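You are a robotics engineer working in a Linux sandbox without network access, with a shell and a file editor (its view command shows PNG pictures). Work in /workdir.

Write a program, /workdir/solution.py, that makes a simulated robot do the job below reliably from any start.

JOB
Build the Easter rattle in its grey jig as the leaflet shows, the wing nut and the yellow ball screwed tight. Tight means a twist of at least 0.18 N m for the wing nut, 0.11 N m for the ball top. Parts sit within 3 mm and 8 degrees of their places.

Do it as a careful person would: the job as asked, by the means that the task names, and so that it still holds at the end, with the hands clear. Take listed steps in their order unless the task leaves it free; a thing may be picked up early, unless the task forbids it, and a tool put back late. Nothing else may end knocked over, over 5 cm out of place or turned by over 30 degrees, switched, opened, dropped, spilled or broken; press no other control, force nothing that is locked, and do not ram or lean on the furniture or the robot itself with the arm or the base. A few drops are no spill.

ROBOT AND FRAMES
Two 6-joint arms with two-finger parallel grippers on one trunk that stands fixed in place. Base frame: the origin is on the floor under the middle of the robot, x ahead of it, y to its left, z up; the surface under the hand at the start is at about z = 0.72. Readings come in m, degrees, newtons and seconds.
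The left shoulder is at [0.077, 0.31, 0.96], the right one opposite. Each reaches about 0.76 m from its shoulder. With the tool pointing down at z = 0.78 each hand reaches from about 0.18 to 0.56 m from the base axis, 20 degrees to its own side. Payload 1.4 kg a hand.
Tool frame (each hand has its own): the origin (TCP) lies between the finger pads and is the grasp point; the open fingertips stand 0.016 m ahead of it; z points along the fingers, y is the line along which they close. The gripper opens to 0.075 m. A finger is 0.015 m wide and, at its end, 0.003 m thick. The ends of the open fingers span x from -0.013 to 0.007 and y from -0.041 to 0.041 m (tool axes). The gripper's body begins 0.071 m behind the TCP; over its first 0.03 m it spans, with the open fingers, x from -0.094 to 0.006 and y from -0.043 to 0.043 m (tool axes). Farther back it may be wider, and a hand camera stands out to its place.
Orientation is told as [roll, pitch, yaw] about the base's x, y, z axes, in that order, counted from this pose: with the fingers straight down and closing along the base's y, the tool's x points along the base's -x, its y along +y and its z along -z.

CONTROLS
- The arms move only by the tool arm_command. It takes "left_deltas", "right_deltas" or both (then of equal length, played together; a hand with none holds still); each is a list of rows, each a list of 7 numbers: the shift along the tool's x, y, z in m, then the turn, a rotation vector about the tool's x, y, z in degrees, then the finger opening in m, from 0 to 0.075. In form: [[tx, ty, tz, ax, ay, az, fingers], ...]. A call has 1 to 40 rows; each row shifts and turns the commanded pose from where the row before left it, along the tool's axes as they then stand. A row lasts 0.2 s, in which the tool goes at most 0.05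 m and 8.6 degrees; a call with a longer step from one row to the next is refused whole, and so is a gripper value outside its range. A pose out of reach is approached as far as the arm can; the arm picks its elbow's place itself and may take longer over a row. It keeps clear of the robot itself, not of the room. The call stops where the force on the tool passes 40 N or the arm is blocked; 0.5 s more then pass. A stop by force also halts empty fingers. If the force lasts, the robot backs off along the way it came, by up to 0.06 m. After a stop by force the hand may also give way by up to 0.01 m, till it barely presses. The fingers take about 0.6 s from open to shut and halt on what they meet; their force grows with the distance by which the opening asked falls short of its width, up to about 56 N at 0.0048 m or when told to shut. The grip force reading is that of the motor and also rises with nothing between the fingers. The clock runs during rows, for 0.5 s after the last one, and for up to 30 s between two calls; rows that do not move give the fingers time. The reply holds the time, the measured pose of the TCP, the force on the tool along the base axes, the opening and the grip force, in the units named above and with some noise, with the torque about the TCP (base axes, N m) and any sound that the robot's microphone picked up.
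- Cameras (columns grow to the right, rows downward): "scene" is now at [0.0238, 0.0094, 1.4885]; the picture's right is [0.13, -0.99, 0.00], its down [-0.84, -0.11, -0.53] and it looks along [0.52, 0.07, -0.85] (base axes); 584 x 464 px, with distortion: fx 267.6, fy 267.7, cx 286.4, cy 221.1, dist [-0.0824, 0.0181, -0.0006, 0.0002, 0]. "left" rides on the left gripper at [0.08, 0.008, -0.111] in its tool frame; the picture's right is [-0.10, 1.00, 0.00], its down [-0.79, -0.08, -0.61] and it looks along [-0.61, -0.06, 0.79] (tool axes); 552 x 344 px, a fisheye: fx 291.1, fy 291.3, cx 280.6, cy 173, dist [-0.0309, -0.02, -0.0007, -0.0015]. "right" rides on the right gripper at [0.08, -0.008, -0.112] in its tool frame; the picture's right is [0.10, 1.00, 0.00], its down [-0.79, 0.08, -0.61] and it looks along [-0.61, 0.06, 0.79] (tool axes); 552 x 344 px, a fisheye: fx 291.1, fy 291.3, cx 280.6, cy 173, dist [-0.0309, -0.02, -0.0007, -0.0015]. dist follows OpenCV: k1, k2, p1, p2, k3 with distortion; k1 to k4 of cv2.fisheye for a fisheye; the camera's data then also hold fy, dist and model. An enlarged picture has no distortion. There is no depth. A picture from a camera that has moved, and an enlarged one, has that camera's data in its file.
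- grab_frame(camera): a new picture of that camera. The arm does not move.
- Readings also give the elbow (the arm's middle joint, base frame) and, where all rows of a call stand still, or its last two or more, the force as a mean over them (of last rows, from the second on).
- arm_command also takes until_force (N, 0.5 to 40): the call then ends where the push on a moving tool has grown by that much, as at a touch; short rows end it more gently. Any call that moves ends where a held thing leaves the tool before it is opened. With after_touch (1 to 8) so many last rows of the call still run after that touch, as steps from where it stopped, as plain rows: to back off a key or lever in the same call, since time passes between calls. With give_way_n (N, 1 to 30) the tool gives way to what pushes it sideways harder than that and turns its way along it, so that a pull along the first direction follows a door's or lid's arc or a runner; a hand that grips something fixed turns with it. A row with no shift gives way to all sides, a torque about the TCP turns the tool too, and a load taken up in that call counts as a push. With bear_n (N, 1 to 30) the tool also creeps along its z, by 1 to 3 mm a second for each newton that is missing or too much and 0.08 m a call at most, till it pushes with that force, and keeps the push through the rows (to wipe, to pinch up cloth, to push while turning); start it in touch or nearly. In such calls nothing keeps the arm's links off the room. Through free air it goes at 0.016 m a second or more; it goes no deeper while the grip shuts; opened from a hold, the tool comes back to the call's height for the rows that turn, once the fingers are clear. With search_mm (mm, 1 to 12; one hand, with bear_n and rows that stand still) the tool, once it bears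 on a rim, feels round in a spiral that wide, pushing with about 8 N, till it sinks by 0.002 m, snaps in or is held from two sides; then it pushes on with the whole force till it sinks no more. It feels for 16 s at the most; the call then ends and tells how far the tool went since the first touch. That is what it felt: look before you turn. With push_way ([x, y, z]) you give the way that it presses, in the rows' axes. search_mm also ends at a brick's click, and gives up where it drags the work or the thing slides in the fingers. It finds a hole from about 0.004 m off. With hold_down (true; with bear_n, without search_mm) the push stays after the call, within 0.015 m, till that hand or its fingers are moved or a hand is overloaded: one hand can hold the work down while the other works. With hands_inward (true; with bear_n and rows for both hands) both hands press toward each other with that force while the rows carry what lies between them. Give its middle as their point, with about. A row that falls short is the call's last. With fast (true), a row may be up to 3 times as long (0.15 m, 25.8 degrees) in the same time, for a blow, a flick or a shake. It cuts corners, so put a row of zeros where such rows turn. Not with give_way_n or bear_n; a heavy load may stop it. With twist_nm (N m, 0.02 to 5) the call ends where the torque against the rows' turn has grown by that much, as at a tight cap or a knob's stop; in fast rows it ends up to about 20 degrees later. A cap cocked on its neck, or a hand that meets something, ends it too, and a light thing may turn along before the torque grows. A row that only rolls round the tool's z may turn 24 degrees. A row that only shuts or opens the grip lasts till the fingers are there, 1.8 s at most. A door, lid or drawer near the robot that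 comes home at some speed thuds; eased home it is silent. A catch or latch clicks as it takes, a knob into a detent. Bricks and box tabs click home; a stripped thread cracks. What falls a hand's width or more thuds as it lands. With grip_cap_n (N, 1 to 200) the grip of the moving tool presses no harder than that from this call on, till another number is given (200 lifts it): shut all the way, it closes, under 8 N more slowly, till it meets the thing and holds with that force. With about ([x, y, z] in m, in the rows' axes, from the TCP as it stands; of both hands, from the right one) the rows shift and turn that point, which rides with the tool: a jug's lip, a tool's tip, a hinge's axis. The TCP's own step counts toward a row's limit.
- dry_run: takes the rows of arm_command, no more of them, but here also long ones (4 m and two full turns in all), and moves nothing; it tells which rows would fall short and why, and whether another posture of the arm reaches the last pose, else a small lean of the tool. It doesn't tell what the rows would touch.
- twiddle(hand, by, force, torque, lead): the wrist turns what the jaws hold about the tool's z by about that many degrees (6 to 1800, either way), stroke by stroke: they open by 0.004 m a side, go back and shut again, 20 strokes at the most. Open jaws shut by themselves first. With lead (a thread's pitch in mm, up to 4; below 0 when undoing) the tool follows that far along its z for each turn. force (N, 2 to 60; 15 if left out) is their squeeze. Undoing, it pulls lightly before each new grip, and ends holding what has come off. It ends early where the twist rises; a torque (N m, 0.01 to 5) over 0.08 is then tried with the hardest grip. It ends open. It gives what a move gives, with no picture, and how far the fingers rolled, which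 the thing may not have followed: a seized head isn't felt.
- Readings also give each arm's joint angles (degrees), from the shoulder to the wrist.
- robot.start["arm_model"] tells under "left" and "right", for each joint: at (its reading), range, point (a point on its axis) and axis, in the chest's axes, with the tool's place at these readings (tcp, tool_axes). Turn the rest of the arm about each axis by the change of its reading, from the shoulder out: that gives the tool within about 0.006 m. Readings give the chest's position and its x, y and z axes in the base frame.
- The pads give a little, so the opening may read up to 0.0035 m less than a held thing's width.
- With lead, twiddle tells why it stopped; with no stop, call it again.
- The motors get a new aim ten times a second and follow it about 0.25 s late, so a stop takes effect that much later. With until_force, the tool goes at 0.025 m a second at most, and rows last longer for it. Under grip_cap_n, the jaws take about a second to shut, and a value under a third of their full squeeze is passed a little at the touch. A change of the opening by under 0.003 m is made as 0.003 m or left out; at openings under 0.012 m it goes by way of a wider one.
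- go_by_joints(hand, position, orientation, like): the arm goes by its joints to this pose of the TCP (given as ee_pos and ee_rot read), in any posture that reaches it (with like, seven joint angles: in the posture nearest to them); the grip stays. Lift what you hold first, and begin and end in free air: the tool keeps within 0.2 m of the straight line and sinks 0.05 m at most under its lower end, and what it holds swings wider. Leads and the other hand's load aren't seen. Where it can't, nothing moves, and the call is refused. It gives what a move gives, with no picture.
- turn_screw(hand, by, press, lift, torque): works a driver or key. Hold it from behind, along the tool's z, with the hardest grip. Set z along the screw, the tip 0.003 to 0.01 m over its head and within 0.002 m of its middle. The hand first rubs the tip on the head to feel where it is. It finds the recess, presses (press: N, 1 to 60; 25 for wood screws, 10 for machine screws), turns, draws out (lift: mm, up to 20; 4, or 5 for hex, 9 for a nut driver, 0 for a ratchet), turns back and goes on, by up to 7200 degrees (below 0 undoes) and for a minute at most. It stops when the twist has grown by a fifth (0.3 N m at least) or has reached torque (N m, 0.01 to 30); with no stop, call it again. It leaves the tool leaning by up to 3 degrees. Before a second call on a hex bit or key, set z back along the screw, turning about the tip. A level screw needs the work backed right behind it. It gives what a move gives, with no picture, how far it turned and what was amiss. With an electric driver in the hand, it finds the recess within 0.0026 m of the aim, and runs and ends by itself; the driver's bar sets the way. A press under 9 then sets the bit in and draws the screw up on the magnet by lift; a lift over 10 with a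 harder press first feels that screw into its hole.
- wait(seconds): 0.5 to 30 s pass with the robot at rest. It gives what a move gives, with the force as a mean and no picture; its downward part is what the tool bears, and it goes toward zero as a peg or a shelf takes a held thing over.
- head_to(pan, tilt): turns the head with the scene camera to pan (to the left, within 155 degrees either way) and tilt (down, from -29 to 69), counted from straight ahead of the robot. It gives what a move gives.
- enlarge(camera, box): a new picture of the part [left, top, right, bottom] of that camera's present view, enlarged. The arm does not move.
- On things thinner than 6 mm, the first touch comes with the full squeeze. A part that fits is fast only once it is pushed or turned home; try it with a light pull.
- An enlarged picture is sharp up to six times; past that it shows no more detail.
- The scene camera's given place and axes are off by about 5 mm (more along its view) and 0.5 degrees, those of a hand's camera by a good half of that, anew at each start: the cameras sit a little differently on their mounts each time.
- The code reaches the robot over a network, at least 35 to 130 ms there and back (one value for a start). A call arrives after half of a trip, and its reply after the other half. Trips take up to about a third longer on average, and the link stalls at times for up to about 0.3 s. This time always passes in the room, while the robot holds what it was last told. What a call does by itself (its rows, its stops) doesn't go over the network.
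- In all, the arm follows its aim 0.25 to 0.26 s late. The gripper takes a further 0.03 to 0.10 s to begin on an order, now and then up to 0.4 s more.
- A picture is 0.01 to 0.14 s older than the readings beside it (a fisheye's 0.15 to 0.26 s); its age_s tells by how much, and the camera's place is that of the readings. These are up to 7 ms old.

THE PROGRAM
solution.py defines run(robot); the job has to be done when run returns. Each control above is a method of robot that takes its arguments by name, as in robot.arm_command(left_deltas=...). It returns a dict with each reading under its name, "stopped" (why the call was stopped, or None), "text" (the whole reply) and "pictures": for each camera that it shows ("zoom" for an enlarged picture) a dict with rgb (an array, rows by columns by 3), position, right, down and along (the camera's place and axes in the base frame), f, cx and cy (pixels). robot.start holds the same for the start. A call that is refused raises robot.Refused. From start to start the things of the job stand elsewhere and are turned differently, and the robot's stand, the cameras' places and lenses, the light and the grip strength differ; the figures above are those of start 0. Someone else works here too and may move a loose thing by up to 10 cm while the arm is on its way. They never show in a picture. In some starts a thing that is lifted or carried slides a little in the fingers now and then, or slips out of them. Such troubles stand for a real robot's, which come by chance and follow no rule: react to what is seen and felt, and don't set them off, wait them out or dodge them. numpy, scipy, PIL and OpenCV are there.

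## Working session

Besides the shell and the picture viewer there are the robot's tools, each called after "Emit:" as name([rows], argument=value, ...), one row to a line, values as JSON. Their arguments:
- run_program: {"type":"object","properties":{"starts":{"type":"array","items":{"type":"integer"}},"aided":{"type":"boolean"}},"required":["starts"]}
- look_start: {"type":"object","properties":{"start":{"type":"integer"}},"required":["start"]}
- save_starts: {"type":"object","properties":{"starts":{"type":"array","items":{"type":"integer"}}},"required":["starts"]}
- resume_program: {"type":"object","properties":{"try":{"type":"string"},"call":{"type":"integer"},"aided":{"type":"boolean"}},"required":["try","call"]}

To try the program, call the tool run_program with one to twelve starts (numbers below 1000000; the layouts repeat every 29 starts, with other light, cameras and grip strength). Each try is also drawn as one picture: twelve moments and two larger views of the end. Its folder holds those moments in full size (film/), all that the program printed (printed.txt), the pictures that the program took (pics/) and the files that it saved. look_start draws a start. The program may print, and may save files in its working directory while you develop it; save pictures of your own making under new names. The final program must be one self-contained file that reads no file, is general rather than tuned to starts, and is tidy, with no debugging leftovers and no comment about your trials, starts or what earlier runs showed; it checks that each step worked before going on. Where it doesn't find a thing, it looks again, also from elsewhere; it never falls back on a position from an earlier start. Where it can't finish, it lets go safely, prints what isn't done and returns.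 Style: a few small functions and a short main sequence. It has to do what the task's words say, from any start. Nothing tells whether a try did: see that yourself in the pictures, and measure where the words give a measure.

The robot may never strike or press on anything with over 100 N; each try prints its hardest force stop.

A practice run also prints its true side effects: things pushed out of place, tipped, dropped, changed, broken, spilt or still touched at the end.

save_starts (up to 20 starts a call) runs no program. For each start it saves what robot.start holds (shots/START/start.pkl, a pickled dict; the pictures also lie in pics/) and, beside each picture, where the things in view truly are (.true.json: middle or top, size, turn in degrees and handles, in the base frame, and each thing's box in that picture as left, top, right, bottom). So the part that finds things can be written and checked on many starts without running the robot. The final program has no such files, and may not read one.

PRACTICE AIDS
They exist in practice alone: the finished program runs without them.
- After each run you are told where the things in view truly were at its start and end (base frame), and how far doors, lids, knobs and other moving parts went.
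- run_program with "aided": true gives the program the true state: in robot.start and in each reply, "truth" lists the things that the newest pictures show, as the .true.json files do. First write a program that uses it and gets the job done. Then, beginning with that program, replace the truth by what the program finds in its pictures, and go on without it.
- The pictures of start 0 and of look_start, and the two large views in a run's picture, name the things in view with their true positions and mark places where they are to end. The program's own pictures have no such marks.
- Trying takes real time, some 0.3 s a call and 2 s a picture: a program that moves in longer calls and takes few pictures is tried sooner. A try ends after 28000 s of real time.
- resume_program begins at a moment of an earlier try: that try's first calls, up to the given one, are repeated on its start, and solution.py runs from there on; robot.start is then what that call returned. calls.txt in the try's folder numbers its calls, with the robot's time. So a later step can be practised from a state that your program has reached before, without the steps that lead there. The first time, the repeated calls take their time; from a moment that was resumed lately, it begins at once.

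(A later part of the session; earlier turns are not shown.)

View /tmp/m.png

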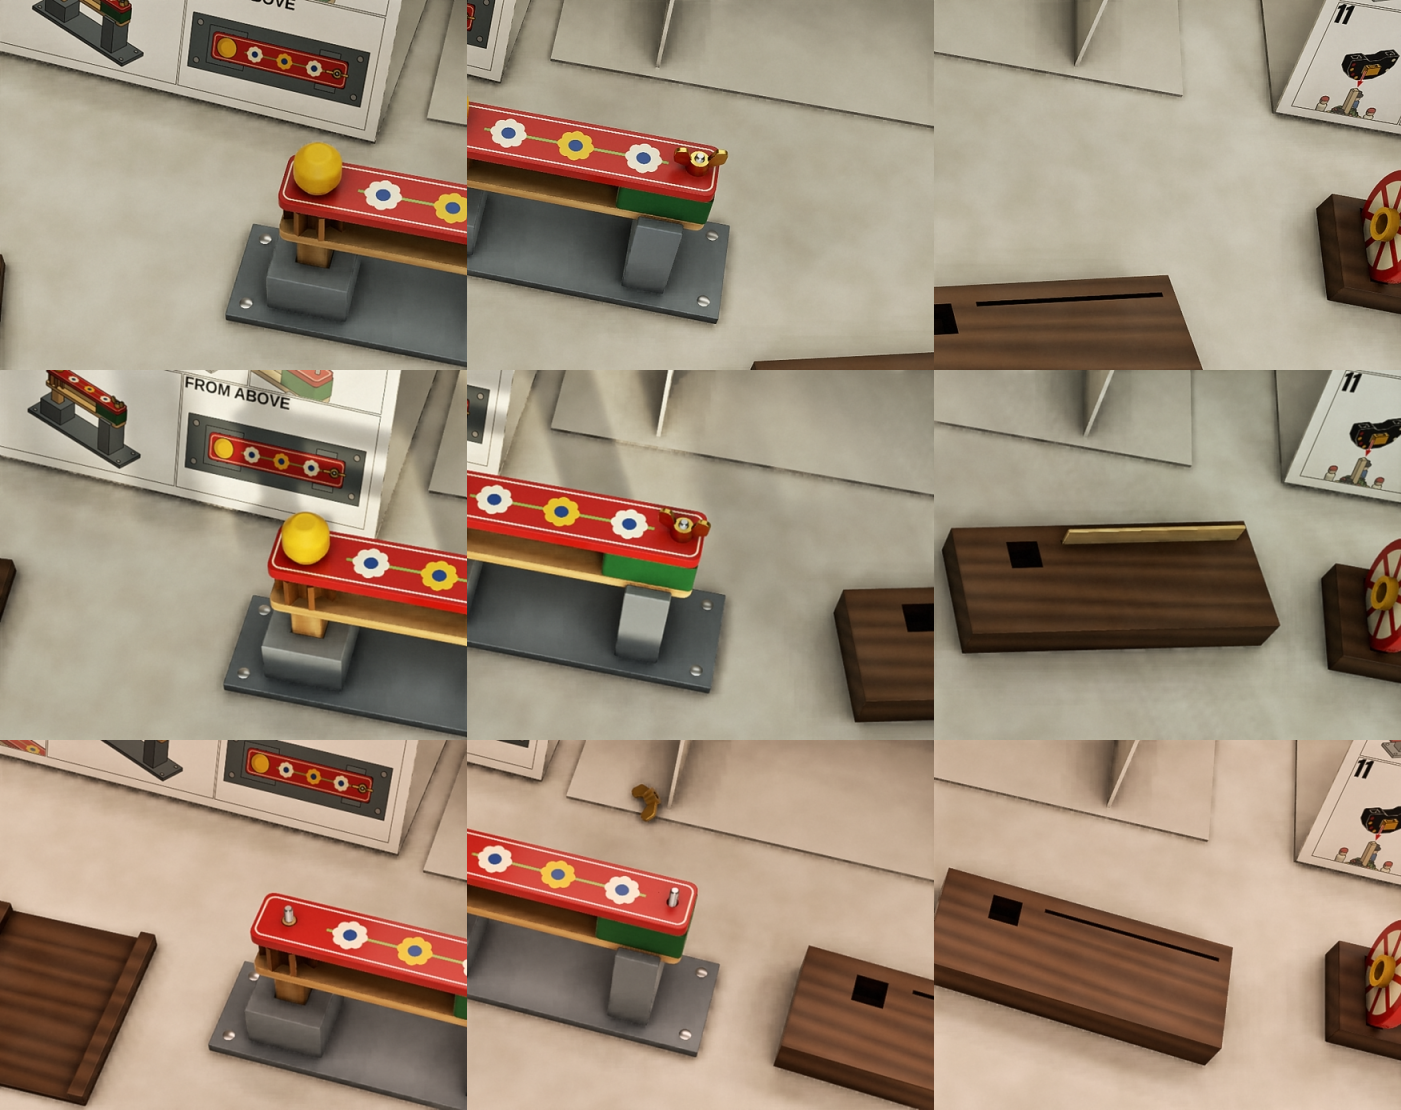

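```bash
cd /workdir; wc -l src/*.py; ls; ls runs | tail -30; du -sh .
```

```text
  293 src/a_geometry.py
  354 src/b_vision.py
  234 src/c_plan.py
  232 src/d_arm.py
  663 src/e_task.py
 1776 total
dev
pics
runs
shots
solution.py
src
src_v028
src_v030
src_v031
src_v032
src_v035
src_v037
src_v044
src_v049
src_v052
start0
045_start275
045_start28
046_start167
047_start167
048_start167
049_start290
049_start312
049_start321
049_start351
049_start381
049_start412
049_start442
049_start473
049_start503
049_start533
049_start564
049_start595
051_start503
052_start619
052_start626
052_start656
052_start688
052_start719
052_start749
052_start780
052_start810
052_start840
052_start857
052_start889
052_start924
1.4G	.
```

```bash
cd /workdir; cat src/e_task.py
```

```text
# ---------------------------------------------------------------- the table

ORDER = ('handle', 'plain', 'cog', 'block', 'reed', 'painted', 'nut', 'ball')
SEATS = dict(  # what a part sits on, where (mm), from how high it is threaded on (mm), and its step of symmetry
    handle=('jig', (0, 0, 8.3), 38, 90), plain=('handle', (0, 0, 72), 54, 360), cog=('handle', (0, 0, 80.4), 45, 90),
    block=('plain', (0, 0, 8), 47, 360), reed=('block', (80.1, 0, 0), 26, 180), painted=('block', (0, 0, 25.5), 21, 360),
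    nut=('plain', (164, 0, 41.5), 13, 15), ball=('handle', (0, 0, 114.4), 12, 15))
BESIDE = dict(handle=['jig'], plain=['jig', 'handle'], cog=['plain', 'handle'], block=['plain'], reed=['plain', 'block', 'cog'],
              painted=['plain', 'block', 'cog', 'handle'], nut=['block', 'painted', 'plain'], ball=['cog', 'painted', 'handle'])
PEEK = dict(painted=0.055)  # from so far aside the hand's camera sees the jig past the part
ON_REST = dict(painted=0.014, plain=0.007)  # about how high the cheeks lie at first
UNEVEN = dict(plain=(3, 2), painted=(0.7, 0.2), nut=(0.5, 6))  # how far a part may be from lying flat: mm, degrees
IN_RACK = dict(handle=pose([-0.06, 0.02, 0.006]), reed=pose([0.035, 0.03, 0.021]))
DETOUR = dict(handle=12, reed=9, nut=4)  # the cost from which on a part goes by way of the table; else 6
HANDOVER = 7  # the cost of passing a part from hand to hand
TIGHT = dict(nut=0.25, ball=0.19)  # N m: well over the 0.18 and 0.11 that count as tight
SNUG = 0.07  # N m: from here on a part is turned in small steps
THREAD = dict(nut=0.006, ball=0.004)  # how far above its seat a part meets its thread
PITCH = 0.001
LOOK_ALIKE = dict(cog=45, painted=180)  # turned by so many degrees, a part looks the same but for its holes
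MOST_STEPS, MOST_MISHAPS = 60, 8
MOST_LEAD = np.array([0.004, 0.004, 0, 0.025, 0.025, 0.025])  # of the aim over a part's place, in m and radians


def around(points, margin):
    """The corners of boxes round points."""
    return (np.reshape(points, (-1, 1, 3)) + margin * np.array(list(itertools.product((-1, 1), repeat=3)))).reshape(-1, 3)


def helix(radius, height):
    """Points that circle down from a height and end in the middle."""
    share = np.linspace(1, 0, 30)[:, None]
    return np.c_[np.tile(circle(radius, n=10), (3, 1)) * np.minimum(4 * share, 1), height * share]


def is_flat(part):
    """Whether a part lies so flat that the fingertips have to touch what it lies on."""
    return part.name in ('nut', 'reed') and abs(part.T[2, 2]) < 0.9


def drifts(body, handled):
    """How far a body moves between two looks as a rule; and, for the part being handled, by a slip or a push."""
    if body.name in ('jig', 'fingers'):
        return [0]
    roll = doubt(0, (0, 0, 14 * (body.name == 'nut')))
    if body.arm:
        pivot = adjoint(inv(body.local @ body.middle) @ pose(PAD))
        return [doubt(0.05, 0.2), pivot @ doubt((4, 0.5, 4), (2, 7, 2)) @ pivot.T + roll][:1 + handled]
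    tilt = 0.2 * (body.name in ('handle', *TIGHT))
    return [level_doubt(body.T, (0.3, 0.3, 0), (tilt, tilt, 0.03 / body.shape.length)),
            level_doubt(body.T, (6, 6, 2), (2, 2, 6)) + roll][:1 + handled]


class Workshop:
    """The robot with what it knows of the table."""

    def __init__(self, robot):
        self.robot, self.belief = robot, Belief()
        self.arms = {side: Arm(robot, name, self.belief) for name, side in SIDES.items()}
        self.head = Body(None, camera_pose(robot.start['pictures']['scene']))
        self.head.lens = robot.start['pictures']['scene']
        self.belief.enrol(self.head, doubt((5, 5, 8), 0.5))
        self.pan = robot.start['head pan, tilt'][0]
        self.things, self.done, self.tried = {}, [], {name: [] for name in ORDER}

    def put(self, name, T, mm, degrees, arm=None, like=None):
        """Believe a thing to be at T, give or take so much along and about the room's axes."""
        body = self.things.setdefault(name, Body(SHAPES[name], T, name=name))
        self.belief.place(body, T, level_doubt(T, mm, degrees), arm, self.things.get(like))
        return body

    def ground(self, *without, fitted=()):
        """The table without some things, and with the parts that are going to be fitted."""
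        frame = self.things['jig'].T if 'jig' in self.things else pose([0.6, 0, TABLE], rz(self.pan - 90))
        bodies = [b for b in self.things.values() if b.name not in without and not b.arm]
        return Ground(frame, bodies + [Body(SHAPES[n], self.place_of(n)) for n in fitted])

    def park(self):
        for arm in self.arms.values():
            arm.park(self.pan, self.ground())

    def head_view(self, area, columns, rows):
        """The head camera's view of a rectangle on the table, from several enlarged pictures."""
        steps = np.array([(area[3] - area[2]) / columns, (area[1] - area[2]) / rows])
        tiles = [area[2] + (oblong(0, 1, 0, 1) + at) @ steps for at in np.ndindex(columns, rows)]
        return View([enlarged(self.robot, 'scene', self.head, around(tile, 0.015)) for tile in tiles], self.head)

    def guesses(self, view, name, area):
        """The poses that a thing's colour suggests: (likelihood, pose, what it lies on, mask of its colour)."""
        shape, ground, long = SHAPES[name], self.ground(), SHAPES[name].size > 0.1
        for k, attitude in enumerate(ATTITUDES.get(name, [UPRIGHT])):
            if k < 2:
                mask = coloured(view, 'plain' if name == 'painted' and k else name, area, self.things.values())
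            turns = rz(np.arange(0, 360, 6 if long else 15)) @ attitude
            for T in candidates(view, name, turns, TABLE + ON_REST.get(name, 0), mask)[:4 if k else 6]:
                if not self.tried.get(name):
                    yield 0.65 if k else 1, T, 'table', mask
                    continue
                beds = [ground.bed(view, shape, T, lift, tip * long) for lift, tip in ((0, 0), (0, 0.2), (0.04, 0.2), (0.12, 0))]
                for T in {tuple(T[2].round(3)): T for T in beds}.values():
                    flat = abs(T[2] - resting(shape, attitude, np.zeros(2))[2]).max() < 0.001
                    yield 0.85 if k else 1, T, 'table' if flat else 'things', mask
        if name in IN_RACK and 'rack' in self.things:
            for R in rz([0, 180]):
                yield 1 if self.tried[name] else 3, self.things['rack'].T @ pose(R=R) @ IN_RACK[name], 'rack', mask

    def search(self, view, name, area):
        """Look for a thing all over an area. Tells whether it was found; the more attempts at it, the surer it must be."""
        shape, fits = SHAPES[name], [(0,)]
        for likelihood, T, bed, mask in self.guesses(view, name, area):
            aside, height, tilt = dict(table=(3, *UNEVEN.get(name, (0, 0))), things=(3, 3, 3), rack=(0.8, 0.3, 1.2))[bed]
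            S = level_doubt(T, (aside, aside, height), (tilt, tilt, 1 + 0.3 / shape.size))
            S += doubt((10, 1, 1), (12, 4, 1)) if name == 'plain' else doubt(0.5, 0.1)
            edges, d, _ = locate(view, Body(shape, T), S, self.things.values())
            body = Body(shape, T).moved(d)
            score = likelihood * max(coverage(view, body, mask), 0) ** 0.5 * max(edges, 0) ** 2
            fits.append((score, [body.T], (2 * aside, 2 * aside, height), (tilt, tilt, 2), bed))
        score, *best = max(fits, key=lambda fit: fit[0])
        trace('search', name, score / 10, best[0][0][2, :3] if score else '')
        return score > min(0.12 + 0.02 * len(self.tried.get(name, ())), 0.24) and self.try_poses(view, name, *best)

    def try_poses(self, view, name, poses, mm, degrees, like=None):
        """Look for a thing near some poses. Tells whether it was found."""
        known = [body for body in self.things.values() if body.name != name]
        match = lambda T: locate(view, Body(SHAPES[name], T), level_doubt(T, mm, degrees) + doubt(0.3, 0.3), known)[0]
        body = self.put(name, max(poses, key=match) if len(poses) > 1 else poses[0], mm, degrees, like=like)
        return self.belief.measure(view, body, known) or not self.things.pop(name)

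    def search_rest(self, view):
        """The painted cheek lies on one half of the rest, and the cheeks hide most of it."""
        cheek = self.things['painted'].centre
        ways = [resting(SHAPES['rest'], rz(yaw(cheek)), apply(cheek, [0, y, 0])) for y in (-0.045, 0.045)]
        self.try_poses(view, 'rest', ways, (2, 2, 0), (0, 0, 1), 'painted')

    def survey(self):
        """Find the jig and everything that lies loose, with the arms out of the way."""
        self.park()
        if 'jig' not in self.things:
            area = apply(pose([0.55, 0, TABLE], rz(self.pan - 90)), np.c_[oblong(-0.35, 0.35, -0.2, 0.2), np.zeros(4)])
            if not self.search(self.head_view(area, 2, 1), 'jig', area):
                raise Trouble('the jig was not found')
        area = apply(self.things['jig'].T, WORK_AREA)
        view = self.head_view(area, 4, 2)
        self.check_jig(view)
        self.check_table(view)
        tossed = 'plain' not in self.things and not self.tried['plain']
        for name in ('painted', 'block', 'ball', 'rack', 'plain', 'rest', 'cog', 'handle', 'reed', 'nut'):
            if name not in self.things:
                self.search(view, name, area)
            if name == 'plain' and 'painted' in self.things and 'rest' not in self.things:
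                self.search_rest(view)
        if tossed and 'plain' in self.things:
            T = self.ground('plain').bed(view, SHAPES['plain'], self.things['plain'].T, 0, 0)
            self.try_poses(view, 'plain', [T], (6, 6, 3), 2)
        return view

    def viewpoint(self, patches, weights):
        """Choose (arm, tool pose, which patches show) for a hand camera to see most of the table's weighted patches."""
        count, ground, options = 3000, self.ground(), []
        targets = patches[RANDOM.choice(len(patches), count, p=weights / weights.sum())]
        R = rz(RANDOM.uniform(0, 360, count)) @ rx(RANDOM.uniform(130, 180, count)) @ rz(RANDOM.uniform(0, 360, count))
        cameras = pose(targets + R @ [0, 0.06, -0.29], R)
        for side, arm in self.arms.items():
            tools = cameras @ inv(arm.camera.local)
            for k in np.flatnonzero((strain(side, tools) < 5) & (ground.room(tools, arm.riders(), 2) > 0.03))[:100]:
                x, y, z = apply(inv(cameras[k]), patches).T
                shows = (abs(x) < 0.55 * z) & (y > -0.55 * z) & (y < 0.05 * z) & (z < 0.42)
                shows[shows] = ~hidden(cameras[k, :3, 3], patches[shows], self.things.values())
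                options.append((weights @ shows, arm, tools[k], shows))
        return max(options, key=lambda option: option[0])[1:] if options else None

    def scout(self, name, near=None):
        """Look for a part with the hands' cameras: near a place, or else first where the head does not see."""
        jig = self.things['jig'].T
        patches = apply(jig, np.mgrid[-0.4:0.5:0.02, -0.22:0.16:0.02, :1].reshape(3, -1).T)
        patches = patches[~hidden(jig[:3, 3] + [0, 0, 10], patches, self.things.values())]
        if near is None:
            weights = 1 + 20. * hidden(self.head.T[:3, 3], patches, self.things.values())
        else:
            weights = np.exp(-norm(patches - near, axis=1) / 0.03)
        for _ in range(8 if near is None else 1):
            choice = name not in self.things and self.viewpoint(patches, weights)
            if not choice:
                break
            arm, tool, shows = choice
            self.arms[-arm.side].park(self.pan, self.ground())
            arm.opening = 0.075
            arm.travel(tool, self.ground())
            view = self.look_round(arm)
            if shows.any():
                self.search(view, name, around(patches[shows], 0.015))
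            weights[shows] *= 0.01

    def check_jig(self, view):
        """See how far the rattle is built, and whether the part in work sits on it."""
        self.belief.measure(view, self.things['jig'], self.things.values())
        seen = [self.belief.measure(view, self.on_seat(name), self.things.values()) for name in self.done]
        while seen and seen.pop() is False:
            del self.things[self.done.pop()]
        for name in filter(self.tried.get, ORDER[len(self.done):][:1]):
            if name not in self.things or self.offset(name)[1] < 0.02:
                rise = THREAD.get(name, 0) / 2
                self.try_poses(view, name, up(rise) @ self.seats(name)[:12], (1, 1, 700 * rise), (0, 0, 3), 'jig')

    def check_table(self, view):
        """Forget the loose things that do not show where they should."""
        for name, body in list(self.things.items()):
            others = [b for b in self.things.values() if b is not body]
            if name not in ('jig', *self.done) and len(outline(view, body, others)[0]) > 0.5 * len(outline(view, body, [])[0]):
                if not self.belief.measure(view, body, others, [level_doubt(body.T, (2, 2, 0), (0, 0, 1))]):
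                    trace('lost', name)
                    del self.things[name]

    def measure(self, view, names, bodies, handled):
        """Measure things in a picture. Tells for each whether it shows; None if it is hidden."""
        named = {body.name: body for body in bodies}
        return {n: self.belief.measure(view, named[n], bodies, drifts(named[n], n == handled)) for n in dict.fromkeys(names)}

    def check_holes(self, view, part, bodies):
        """Believe a part to be turned to its look-alike, if a near view fits that better."""
        twin, others = part.moved(np.radians([0] * 5 + [LOOK_ALIKE[part.name]])), [b for b in bodies if b is not part]
        now, turned = (locate(view, body, doubt(0.3, 0.3), others)[0] for body in (part, twin))
        if turned > now + 0.025 and not part.arm:
            self.put(part.name, twin.T, 0.5, 0.5, like=part.name)

    def look(self, arm, name, beside=(), with_head=False):
        """Measure a part and things beside it with the hand's camera, and with the head's too if asked.

        Tells whether the part may be where it is believed to be.
        """
        part, bodies = self.things[name], [*self.things.values(), arm.jaws]
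        view, edge_on = arm.view(around(apply(part.T, part.shape.corners), 0.015)), part.arm and name == 'reed'
        seen = [self.measure(view, [name, *beside] if part.arm else [*beside, name], bodies, None if edge_on else name)[name]]
        if name in LOOK_ALIKE and 'fingers' in beside:
            self.check_holes(view, part, bodies)
        if with_head or edge_on:
            view = View([enlarged(self.robot, 'scene', self.head, around(part.centre[:3, 3], 0.09))], self.head)
            handled = name if edge_on or not seen[0] else None
            seen.append(self.measure(view, ['jig', *beside, name], bodies + arm.blinds, handled)[name])
        return any(seen) or False not in seen

    def look_round(self, arm, handled=None):
        """A wide look, to learn the arm's errors from what shows best."""
< truncated lines 246-346 >
...pest(ways)[1:]

    def opening(self, name, tool, width):
        """How wide the jaws can open round a part of that width (mm)."""
        extra = 12 if self.ground(name).admits(tool[None], np.array([width]), 12)[0] else 7
        return min(width + extra, 75) / 1000

    def pick(self, arm, name, k):
        """Take a part by a grasp. Tells whether it did; it does not where a near look speaks against the grasp."""
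        part, grasp, width = self.things[name], grasps(name)[0][k], grasps(name)[1][k]
        self.tried[name].append(k)
        self.arms[-arm.side].park(self.pan, self.ground())
        arm.opening = min(width / 1000 + 0.024, 0.075)
        arm.travel(arm.above(up(0.04) @ part.T @ grasp, np.array([[0, 0, -0.08]])), self.ground())
        self.look_round(arm, name)
        for height in (0.035, 0.015, 0.001):
            tool, leeway = part.T @ grasp, up(self.sunk(part) + 0.002 + 0.003 * is_flat(part))
            room = self.ground(name).room(leeway @ tool, *hand_points(width + 6))
            if room < 0 or slack(arm.side, tool) < 0 or norm(tool - arm.tool) > 0.7:
                return False
            arm.opening = self.opening(name, leeway @ tool, width)
            arm.go(up(height) @ tool, max(height / 2, 0.005))
            if height > 0.01 and not self.look(arm, name, ['fingers']):
                return self.seek(name)
        arm.settle(tool)
        if is_flat(part):
            arm.send([up(lowest(part.T, part.shape) - lowest(arm.tool, fingers(width)) - 0.002) @ arm.aim])
        opening, makeshift = arm.opening, grasps(name)[2][k] >= MAKESHIFT
        arm.set_jaws(0)
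        if arm.width < 0.001 or abs(arm.width * 1000 - width) > 5 and not makeshift:
            arm.relax()
            arm.set_jaws(opening)
            return self.seek(name)
        arm.source, arm.grasp, arm.held = part.T, k, self.put(name, part.T, 1.2, 1.5, arm, name)
        arm.go(up(0.035) @ arm.tool, 0.006)
        if not makeshift:
            self.watch(arm)
        SAVE(self, 'picked')
        return True

    def seek(self, name):
        """Look for a part that is not where it was."""
        self.scout(name, self.things.pop(name).centre[:3, 3])

    def watch(self, arm, beside=()):
        if arm.width < 0.001 or not self.look(arm, arm.held.name, beside, bool(beside)):
            raise Trouble(f'the {arm.held.name} does not show in the hand')

    def balance(self, arm):
        """Press the reed on the table and grip it anew, till nothing pushes it sideways and it stands on its edge."""
        arm.follow([up(-0.004) @ arm.tool])
        for opening in (0.007, 0, 0.007, 0):
            arm.set_jaws(opening)

    def release(self, arm):
        part, arm.held = arm.held, None
        self.put(part.name, part.T, 1.2, 1.5, like=part.name)
        arm.set_jaws(self.opening(part.name, up(0.002) @ arm.tool, round(arm.width * 1000) + 1))
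        arm.go(up(0.03) @ arm.tool, 0.008)

    def set_down(self, arm, spot):
        """Set the held part down on the table."""
        part = arm.held
        goal = lambda height: up(height) @ spot @ inv(part.local)
        if slack(arm.side, goal(0)) < -4.5:
            raise Trouble(f'there is no spot within reach for the {part.name}')
        arm.travel(goal(0.025), self.ground())
        self.look_round(arm)
        arm.go(goal(0.01))
        seen = self.look(arm, part.name, with_head=True)
        arm.go(goal(0.001), 0.004)
        arm.settle(goal(0), 0.002)
        if norm((goal(0) - arm.tool)[:3, 3]) > 0.035:
            raise Trouble(f'the {part.name} has not come down on its spot')
        if part.name == 'reed':
            self.balance(arm)
        else:
            arm.relax()
        self.release(arm)
        R, tilt = (rz(yaw(part.T)), 0) if spot[2, 2] > 0.5 else (spot[:3, :3], 3)
        if spot is not arm.source:
            T = resting(part.shape, R, part.centre[:3, 3], lowest(spot, part.shape))
            self.put(part.name, T, (2.5, 2.5, 0), (tilt, tilt, 3), like='jig')
        if not seen:
            self.seek(part.name)

    def thread_on(self, arm, seat):
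        """Lower the held part to its seat, looking and correcting on the way; where it catches, wiggle it."""
        part, name = arm.held, arm.held.name
        entry, floor = SEATS[name][2] / 1000, THREAD.get(name, 0)
        seat = seat @ grasps(name)[0][arm.grasp] @ part.local
        goal = lambda height: up(height) @ self.nearest_seat(name, seat) @ inv(part.local)
        peek = pose(-PEEK.get(name, 0) * self.things['jig'].T[:3, 1])
        arm.travel(arm.above(peek @ goal(entry), arm.riders()), self.ground())
        self.look_round(arm)
        arm.go(goal(entry + 0.012))
        self.watch(arm, BESIDE[name])
        height, lead, waited = entry + 0.006, np.zeros(6), 0
        arm.go(goal(height), 0.005)
        for _ in range(60):
            self.watch(arm, BESIDE[name])
            _, aside, error = self.offset(name)
            above, path = -error[2], np.zeros((1, 3))
            caught = above > height + 0.0055
            trace('thread', name, above, aside, height, waited, -error, lead, TRUTH(name))
            if self.in_place(name) and (caught or above < floor + 0.001):
                return
            if aside > 0.025 or slack(arm.side, goal(height)) < -5:
                break
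            error[3:] -= error[3:].clip(-0.001 / part.shape.size, 0.001 / part.shape.size)
            lead[:2] *= 0.7 if height < entry else 1
            lead = (lead + 0.6 * error).clip(-MOST_LEAD, MOST_LEAD)
            if caught and waited >= 5:
                height, lead, waited = min(above + 0.008, entry + 0.006), 0 * lead, 0
            elif caught:
                height, waited = max(height - 0.001, above - 0.01), waited + 1
                path = helix(0.002 + 0.0007 * waited, above - height + 0.001)
            elif aside < 0.001 or waited >= 3 or height < entry:
                height, waited = min(height - 0.002, above - 0.004), 0
            else:
                waited += 1
            middle = pose(part.centre[:3, 3])
            arm.follow(pose(path) @ middle @ untwist(lead) @ inv(middle) @ goal(height))
        raise Trouble(f'the {name} does not go into its place')

    def hand_over(self, giver, spot, k):
        """Hold a part out for the other hand, which takes it by a grasp."""
        part, taker = giver.held, self.arms[-giver.side]
        grasp, width, _ = (column[k] for column in grasps(part.name))
        giver.travel(spot @ inv(part.local), self.ground())
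        taker.opening = min(width / 1000 + 0.024, 0.075)
        taker.travel(part.T @ grasp @ up(-STAND_OFF), self.ground())
        self.look_round(taker)
        for back in (0.04, 0.025):
            taker.go(part.T @ grasp @ up(-back), 0.01)
            self.look(taker, part.name, ['fingers'])
        taker.go(part.T @ grasp, 0.005)
        taker.settle(part.T @ grasp)
        taker.set_jaws(0)
        if abs(taker.width * 1000 - width) < min(4, width - 1):
            self.put(part.name, part.T, 2, 2.5, taker, part.name)
            taker.held, taker.grasp, taker.source, giver.held = part, k, giver.source, None
        free = taker if giver.held else giver
        free.set_jaws(free.width + 0.02)
        free.go(free.tool @ up(-STAND_OFF), 0.01)
        free.park(self.pan, self.ground())
        if giver.held:
            raise Trouble(f'the {part.name} was not handed over')
        self.unload(taker, True)

    def fit(self, arm, seat):
        name = arm.held.name
        self.thread_on(arm, seat)
        arm.relax()
        self.release(arm)
        self.inspect(arm, name)

    def unload(self, arm, due):
        """Put what an arm holds in its place, on a free spot, or else back where it was."""
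        finish = self.plan(arm.held.name, due)[2] or functools.partial(self.set_down, spot=arm.source)
        finish(arm)

    # ------------------------------------------------------------ screwing

    def plan_strokes(self, name):
        """Choose (arm, grasp, the part's first and last yaw) for the strokes that screw a part on."""
        tools, widths, costs = grasps(name)
        among = (widths > 20) & (costs < 1) & (tools[:, 2, 2] < -0.5) & (tools[:, 2] @ np.r_[PAD, 1] < 0.0115)
        ground, place, options = self.ground(name), self.seats(name)[0][:3, 3], []
        for side, first, span in itertools.product(self.arms, range(0, 360, 5), (120, 100)):
            poses = pose(place, rz(np.linspace(first, first - span, 5)))
            cost = grasp_costs(side, name, [poses[1], up(0.03) @ poses[1], *poses], ground, among)
            options.append((cost.min() - span / 3, self.arms[side], tools[cost.argmin()], first, first - span))
        cost, *best = cheapest(options)
        if not np.isfinite(cost):
            raise Trouble(f'no grasp turns the {name}')
        return best

    def inspect(self, arm, name):
        """Measure a part that is on the jig. Gives its height above its seat."""
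        if not self.look(arm, name, BESIDE[name], True):
            raise Trouble(f'the {name} does not show in its place')
        trace('inspect', name, *self.offset(name), TRUTH(name))
        return -self.offset(name)[2][2]

    def on_stud(self, name, height, angle, degrees=8):
        T = pose(self.seats(name)[0][:3, 3] + [0, 0, np.clip(height, 0, THREAD[name] + 0.0005)], rz(angle))
        self.put(name, T, (0.5, 0.5, 0.6), (1, 1, degrees), like=SEATS[name][0])

    def stroke(self, arm, name, turn, bit):
        """Turn the gripped part clockwise by so many degrees, bit by bit. Gives how far it went and the last twist felt.

        The stroke ends early where the part is tight, or where the nut's wing tips begin to slip off the pads.
        """
        axis, grip = pose(self.things[name].T[:3, 3]), arm.tool
        at = lambda angle: up(-0.0035) @ axis @ pose(R=rz(-angle)) @ inv(axis) @ grip
        angle, width, felt = 0, arm.width, SNUG * (bit < 10)
        while felt < TIGHT[name] and angle < turn:
            step = np.interp(felt, [0.05, SNUG, TIGHT[name]], [min(bit, turn - angle + 0.5), 2.5, 0.9])
            arm.follow([at(a) for a in np.linspace(angle, angle + step, int(step / 8) + 2)[1:]])
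            if felt > 0.12 and width > 0.02 and arm.width < width - 0.001:
                break
            angle, felt = angle + step, arm.torque
            if felt > TIGHT[name] - 0.03:
                felt = arm.mean_torque()
            trace('  piece', round(angle), round(-yaw(arm.tool @ inv(grip))), felt / 10, TRUTH(name)) if felt > 0.06 else 0
        return -yaw(arm.tool @ inv(grip)), felt

    def screw(self, name):
        """Turn a part on its stud, stroke by stroke, until it is tight. The nut is gripped by its wing tips or its hub."""
        part = self.things[name]
        arm, grasp, first, last = self.plan_strokes(name)
        tool = lambda angle: pose(part.T[:3, 3], rz(angle)) @ up(-0.0025) @ grasp
        self.arms[-arm.side].park(self.pan, self.ground())
        self.on_stud(name, -self.offset(name)[2][2], yaw(part.T))
        arm.opening, ready, left, felt = 0.05, first - 25, THREAD[name], 0
        arm.travel(arm.above(tool(ready), arm.riders()), self.ground())
        self.look_round(arm)
        arm.go(up(0.02) @ tool(ready))
        self.on_stud(name, self.inspect(arm, name), yaw(part.T))
        arm.go(tool(ready))
        for _ in range(60):
            height = self.inspect(arm, name)
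            grips = yaw(part.T) + np.array([0, 188 - first + last])
            angle = first - min((first - grips) % 180) if name == 'nut' else ready
            SAVE(self, 'stroke', side=arm.side)
            arm.go(tool(angle))
            arm.settle(tool(angle), 0.002)
            arm.set_jaws(0)
            bit = 2 if felt > SNUG else 6 if min(left, height) < 0.002 else 30
            turned, felt = self.stroke(arm, name, angle - last, bit) if arm.width > 0.009 else (0, 0)
            left = min(left, height) - turned / 360 * PITCH
            self.on_stud(name, height - turned / 360 * PITCH, yaw(part.T) - turned, 8 if turned else 40)
            arm.set_jaws(0.05)
            if felt >= TIGHT[name]:
                break
            arm.follow([tool(a) for a in np.linspace(angle - turned, ready, 13)])
        arm.go(up(0.03) @ arm.tool, 0.008)
        if felt < TIGHT[name] or height > 0.002:
            raise Trouble(f'the {name} does not get tight on its seat')
        print(f'The {name} is tight at {felt:.2f} N m.')

    # ------------------------------------------------------------ the job

    def step(self):
        """Do the next thing that brings the rattle on."""
        name = ORDER[len(self.done)]
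        if name not in self.things:
            self.survey()
            for missing in ORDER:
                self.scout(missing)
        if name not in self.things:
            raise Trouble(f'the {name} was not found')
        if self.in_place(name):
            if name in TIGHT:
                self.screw(name)
            self.on_seat(name)
            return self.done.append(name)
        for part in itertools.chain(self.hemmed_in(), [name], self.in_the_way(name)):
            side, k, finish = self.plan(part, part == name)
            if finish:
                return self.pick(self.arms[side], part, k) and finish(self.arms[side])
        del self.things[name]
        raise Trouble(f'no grasp reaches the {name}')

    def recover(self):
        """Empty the hands and look at the table anew."""
        for arm in self.arms.values():
            if arm.held and arm.width > 0.001:
                self.unload(arm, False)
            elif arm.held:
                del self.things[arm.held.name]
                arm.held = None
            elif arm.opening == 0:
                arm.set_jaws(arm.width + 0.012)
        self.survey()

    def let_go(self):
        """Open the hands and take them clear of the work."""
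        for arm in self.arms.values():
            with contextlib.suppress(Trouble, self.robot.Refused):
                arm.set_jaws(max(arm.opening, arm.width + 0.012 * (arm.opening == 0)))
                arm.park(self.pan, self.ground())


def run(robot):
    shop, mishaps, troubled = Workshop(robot), 0, False
    for _ in range(MOST_STEPS):
        try:
            if troubled or len(shop.done) == len(ORDER):
                troubled = False
                shop.recover()
            if len(shop.done) == len(ORDER) or mishaps >= MOST_MISHAPS:
                break
            shop.step()
            SAVE(shop, 'step')
        except (Trouble, robot.Refused) as trouble:
            print('Trouble:', trouble)
            trace('== TROUBLE', trouble)
            troubled, mishaps = True, mishaps + 1
    shop.let_go()
    print('Not done: ' + ', '.join(ORDER[len(shop.done):]) if len(shop.done) < len(ORDER) else 'The rattle is built.')


def SAVE(*a, **k):
    pass


def trace(*a):
    pass


def TRUTH(name):
    pass


def NOTE(*a):
    pass
```

```bash
cd /workdir; sed -n 240,352p src/e_task.py
```

```text
            handled = name if edge_on or not seen[0] else None
            seen.append(self.measure(view, ['jig', *beside, name], bodies + arm.blinds, handled)[name])
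        return any(seen) or False not in seen

    def look_round(self, arm, handled=None):
        """A wide look, to learn the arm's errors from what shows best."""
        view = arm.view(apply(arm.camera.T, around([0, 0, 0.2], 0.08)))
        jig, built = self.things['jig'], [self.things[n] for n in self.done]
        bodies = [Body(PALM, arm.tool), *self.things.values(), arm.jaws]
        showing = {b: len(outline(view, b, [o for o in bodies if o is not b])[0]) for b in bodies[1:]}
        showing[jig] += sum(showing.pop(b) for b in built)
        for body in sorted(showing, key=lambda b: (not b.arm, -showing[b])):
            if body is jig and showing[jig] > 100 and not self.belief.measure(view, jig, bodies, fixed=built):
                arm.distrust(20)
                self.belief.measure(view, jig, bodies, fixed=built)
            elif body is not jig and showing[body] > 40:
                self.belief.measure(view, body, bodies, drifts(body, body.name == handled))
        return view

    def place_of(self, name):
        """Where the jig or a part of the rattle is, or is going to be."""
        return self.things[name].T if name in ('jig', *self.done) else self.seats(name)[0]

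    def seats(self, name):
        """All poses at which a part is in its place."""
        base, offset, _, step = SEATS[name]
        T = self.place_of(base) @ pose(np.array(offset) / 1000)
        if name in ('plain', 'painted'):
            T[:2, 3] = apply(self.place_of('handle'), [0, 0, 0.09])[:2]
        return pose(T[:3, 3], rz(yaw(self.things['jig'].T if name == 'plain' else T) + np.arange(0, 360, step)))

    def nearest_seat(self, name, T):
        return min(self.seats(name), key=lambda seat: norm(seat[:3, :3] - T[:3, :3]))

    def offset(self, name):
        """How far a part is above and beside its seat at worst, and the shift and turn that take it there."""
        T, corners = self.things[name].T, SHAPES[name].corners
        seat = self.nearest_seat(name, T)
        if name in TIGHT:
            seat[:3, :3], corners = rz(yaw(T)), corners[corners[:, 2] < 0.001]
        off = apply(seat, corners) - apply(T, corners)
        return -off[:, 2].min(), norm(off[:, :2], axis=1).max(), np.r_[off.mean(0), rotvec(seat[:3, :3] @ T[:3, :3].T)]

    def in_place(self, name):
        above, aside, _ = self.offset(name)
        return above < THREAD.get(name, 0.001) + 0.0035 and aside < 0.0055

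    def on_seat(self, name):
        """Believe a part to lie level at the height of its seat."""
        T, shape = self.things[name].T, SHAPES[name]
        seat = self.nearest_seat(name, T)
        if self.offset(name)[1] < 0.0035:
            seat = resting(shape, rz(yaw(T)), apply(T, shape.middle), seat[2, 3])
        return self.put(name, seat, (0.8, 0.8, 0.1), (0.1, 0.1, 0.07 / shape.length), like='jig')

    # ------------------------------------------------------------ moving parts

    def sunk(self, part):
        """How far a part seems to lie under the table top on which the jig stands."""
        return max(-lowest(inv(self.things['jig'].T) @ part.T, part.shape), 0)

    def fetching(self, name, ground):
        """For each arm, the cost of each grasp for lifting a part from where it lies; those tried before cost more."""
        part, (tools, _, costs) = self.things[name], grasps(name)
        if part.arm:
            return {part.arm.side: np.where(np.arange(len(costs)) == part.arm.grasp, 0, np.inf)}
        T = up(self.sunk(part) + 0.002 * is_flat(part)) @ part.T
        costs = costs + sum(np.exp(-4 * norm(tools - tools[k], axis=(1, 2)) ** 2) for k in self.tried[name][1:])
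        return {side: costs + grasp_costs(side, name, [T, up(0.04) @ T], ground) for side in self.arms}

    def hemmed_in(self):
        """Later parts that the growing rattle would put out of reach."""
        for k, name in enumerate(ORDER):
            if k > len(self.done) and name in self.things:
                now, then = (np.concatenate(list(self.fetching(name, ground).values()))
                             for ground in (self.ground(name), self.ground(*ORDER[:k + 1], fitted=ORDER[:k])))
                if then.min() > MAKESHIFT and np.exp(-then).sum() < np.exp(-now).sum() / 2:
                    yield name

    def in_the_way(self, name):
        """Later parts without which there would be a way for a part."""
        for other in filter(self.things.get, ORDER[len(self.done) + 1:]):
            body = self.things.pop(other)
            finish, self.things[other] = self.plan(name, True)[2], body
            if finish:
                yield other

    def plan(self, name, due):
        """Choose (side, grasp, what the arm does with the part): fit it if it is due, set it down or hand it over."""
        part, earlier, own, jig = self.things[name], ORDER[:ORDER.index(name)], grasps(name)[2], self.things['jig'].T
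        fetch, seats, entry = self.fetching(name, self.ground(name)), self.seats(name), up(SEATS[name][2] / 1000 + 0.006)
        ground, sure = self.ground(name, *earlier, fitted=earlier), own < MAKESHIFT
        at_seat = {s: np.array([grasp_costs(s, name, [G, entry @ G], ground, sure) for G in seats]) for s in self.arms}
        deliver, ways = {s: own + at_seat[s].min(0) for s in self.arms}, [(np.inf, 0, 0, None)]
        for side in fetch if due else ():
            cost = fetch[side] + at_seat[side]
            n, k = np.unravel_index(cost.argmin(), cost.shape)
            ways.append((cost[n, k], side, k, functools.partial(self.fit, seat=seats[n])))
        ground = self.ground(name, fitted=earlier)
        if cheapest(ways)[0] > DETOUR.get(name, 6):
            *way, spot = best_stopover(part, jig, ground, fetch, deliver)
            ways.append((*way, functools.partial(self.set_down, spot=spot)))
        if cheapest(ways)[0] > 2 * HANDOVER and due and not part.arm and part.shape.size > 0.1:
            onward = {s: np.minimum(deliver[s], laying(s, part, jig, ground) + HANDOVER) for s in deliver}
            *way, spot, second = best_handover(name, jig, fetch, onward)
            ways.append((*way, functools.partial(self.hand_over, spot=spot, k=second)))
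        return cheapest(ways)[1:]

    def opening(self, name, tool, width):
        """How wide the jaws can open round a part of that width (mm)."""
        extra = 12 if self.ground(name).admits(tool[None], np.array([width]), 12)[0] else 7
        return min(width + extra, 75) / 1000
```

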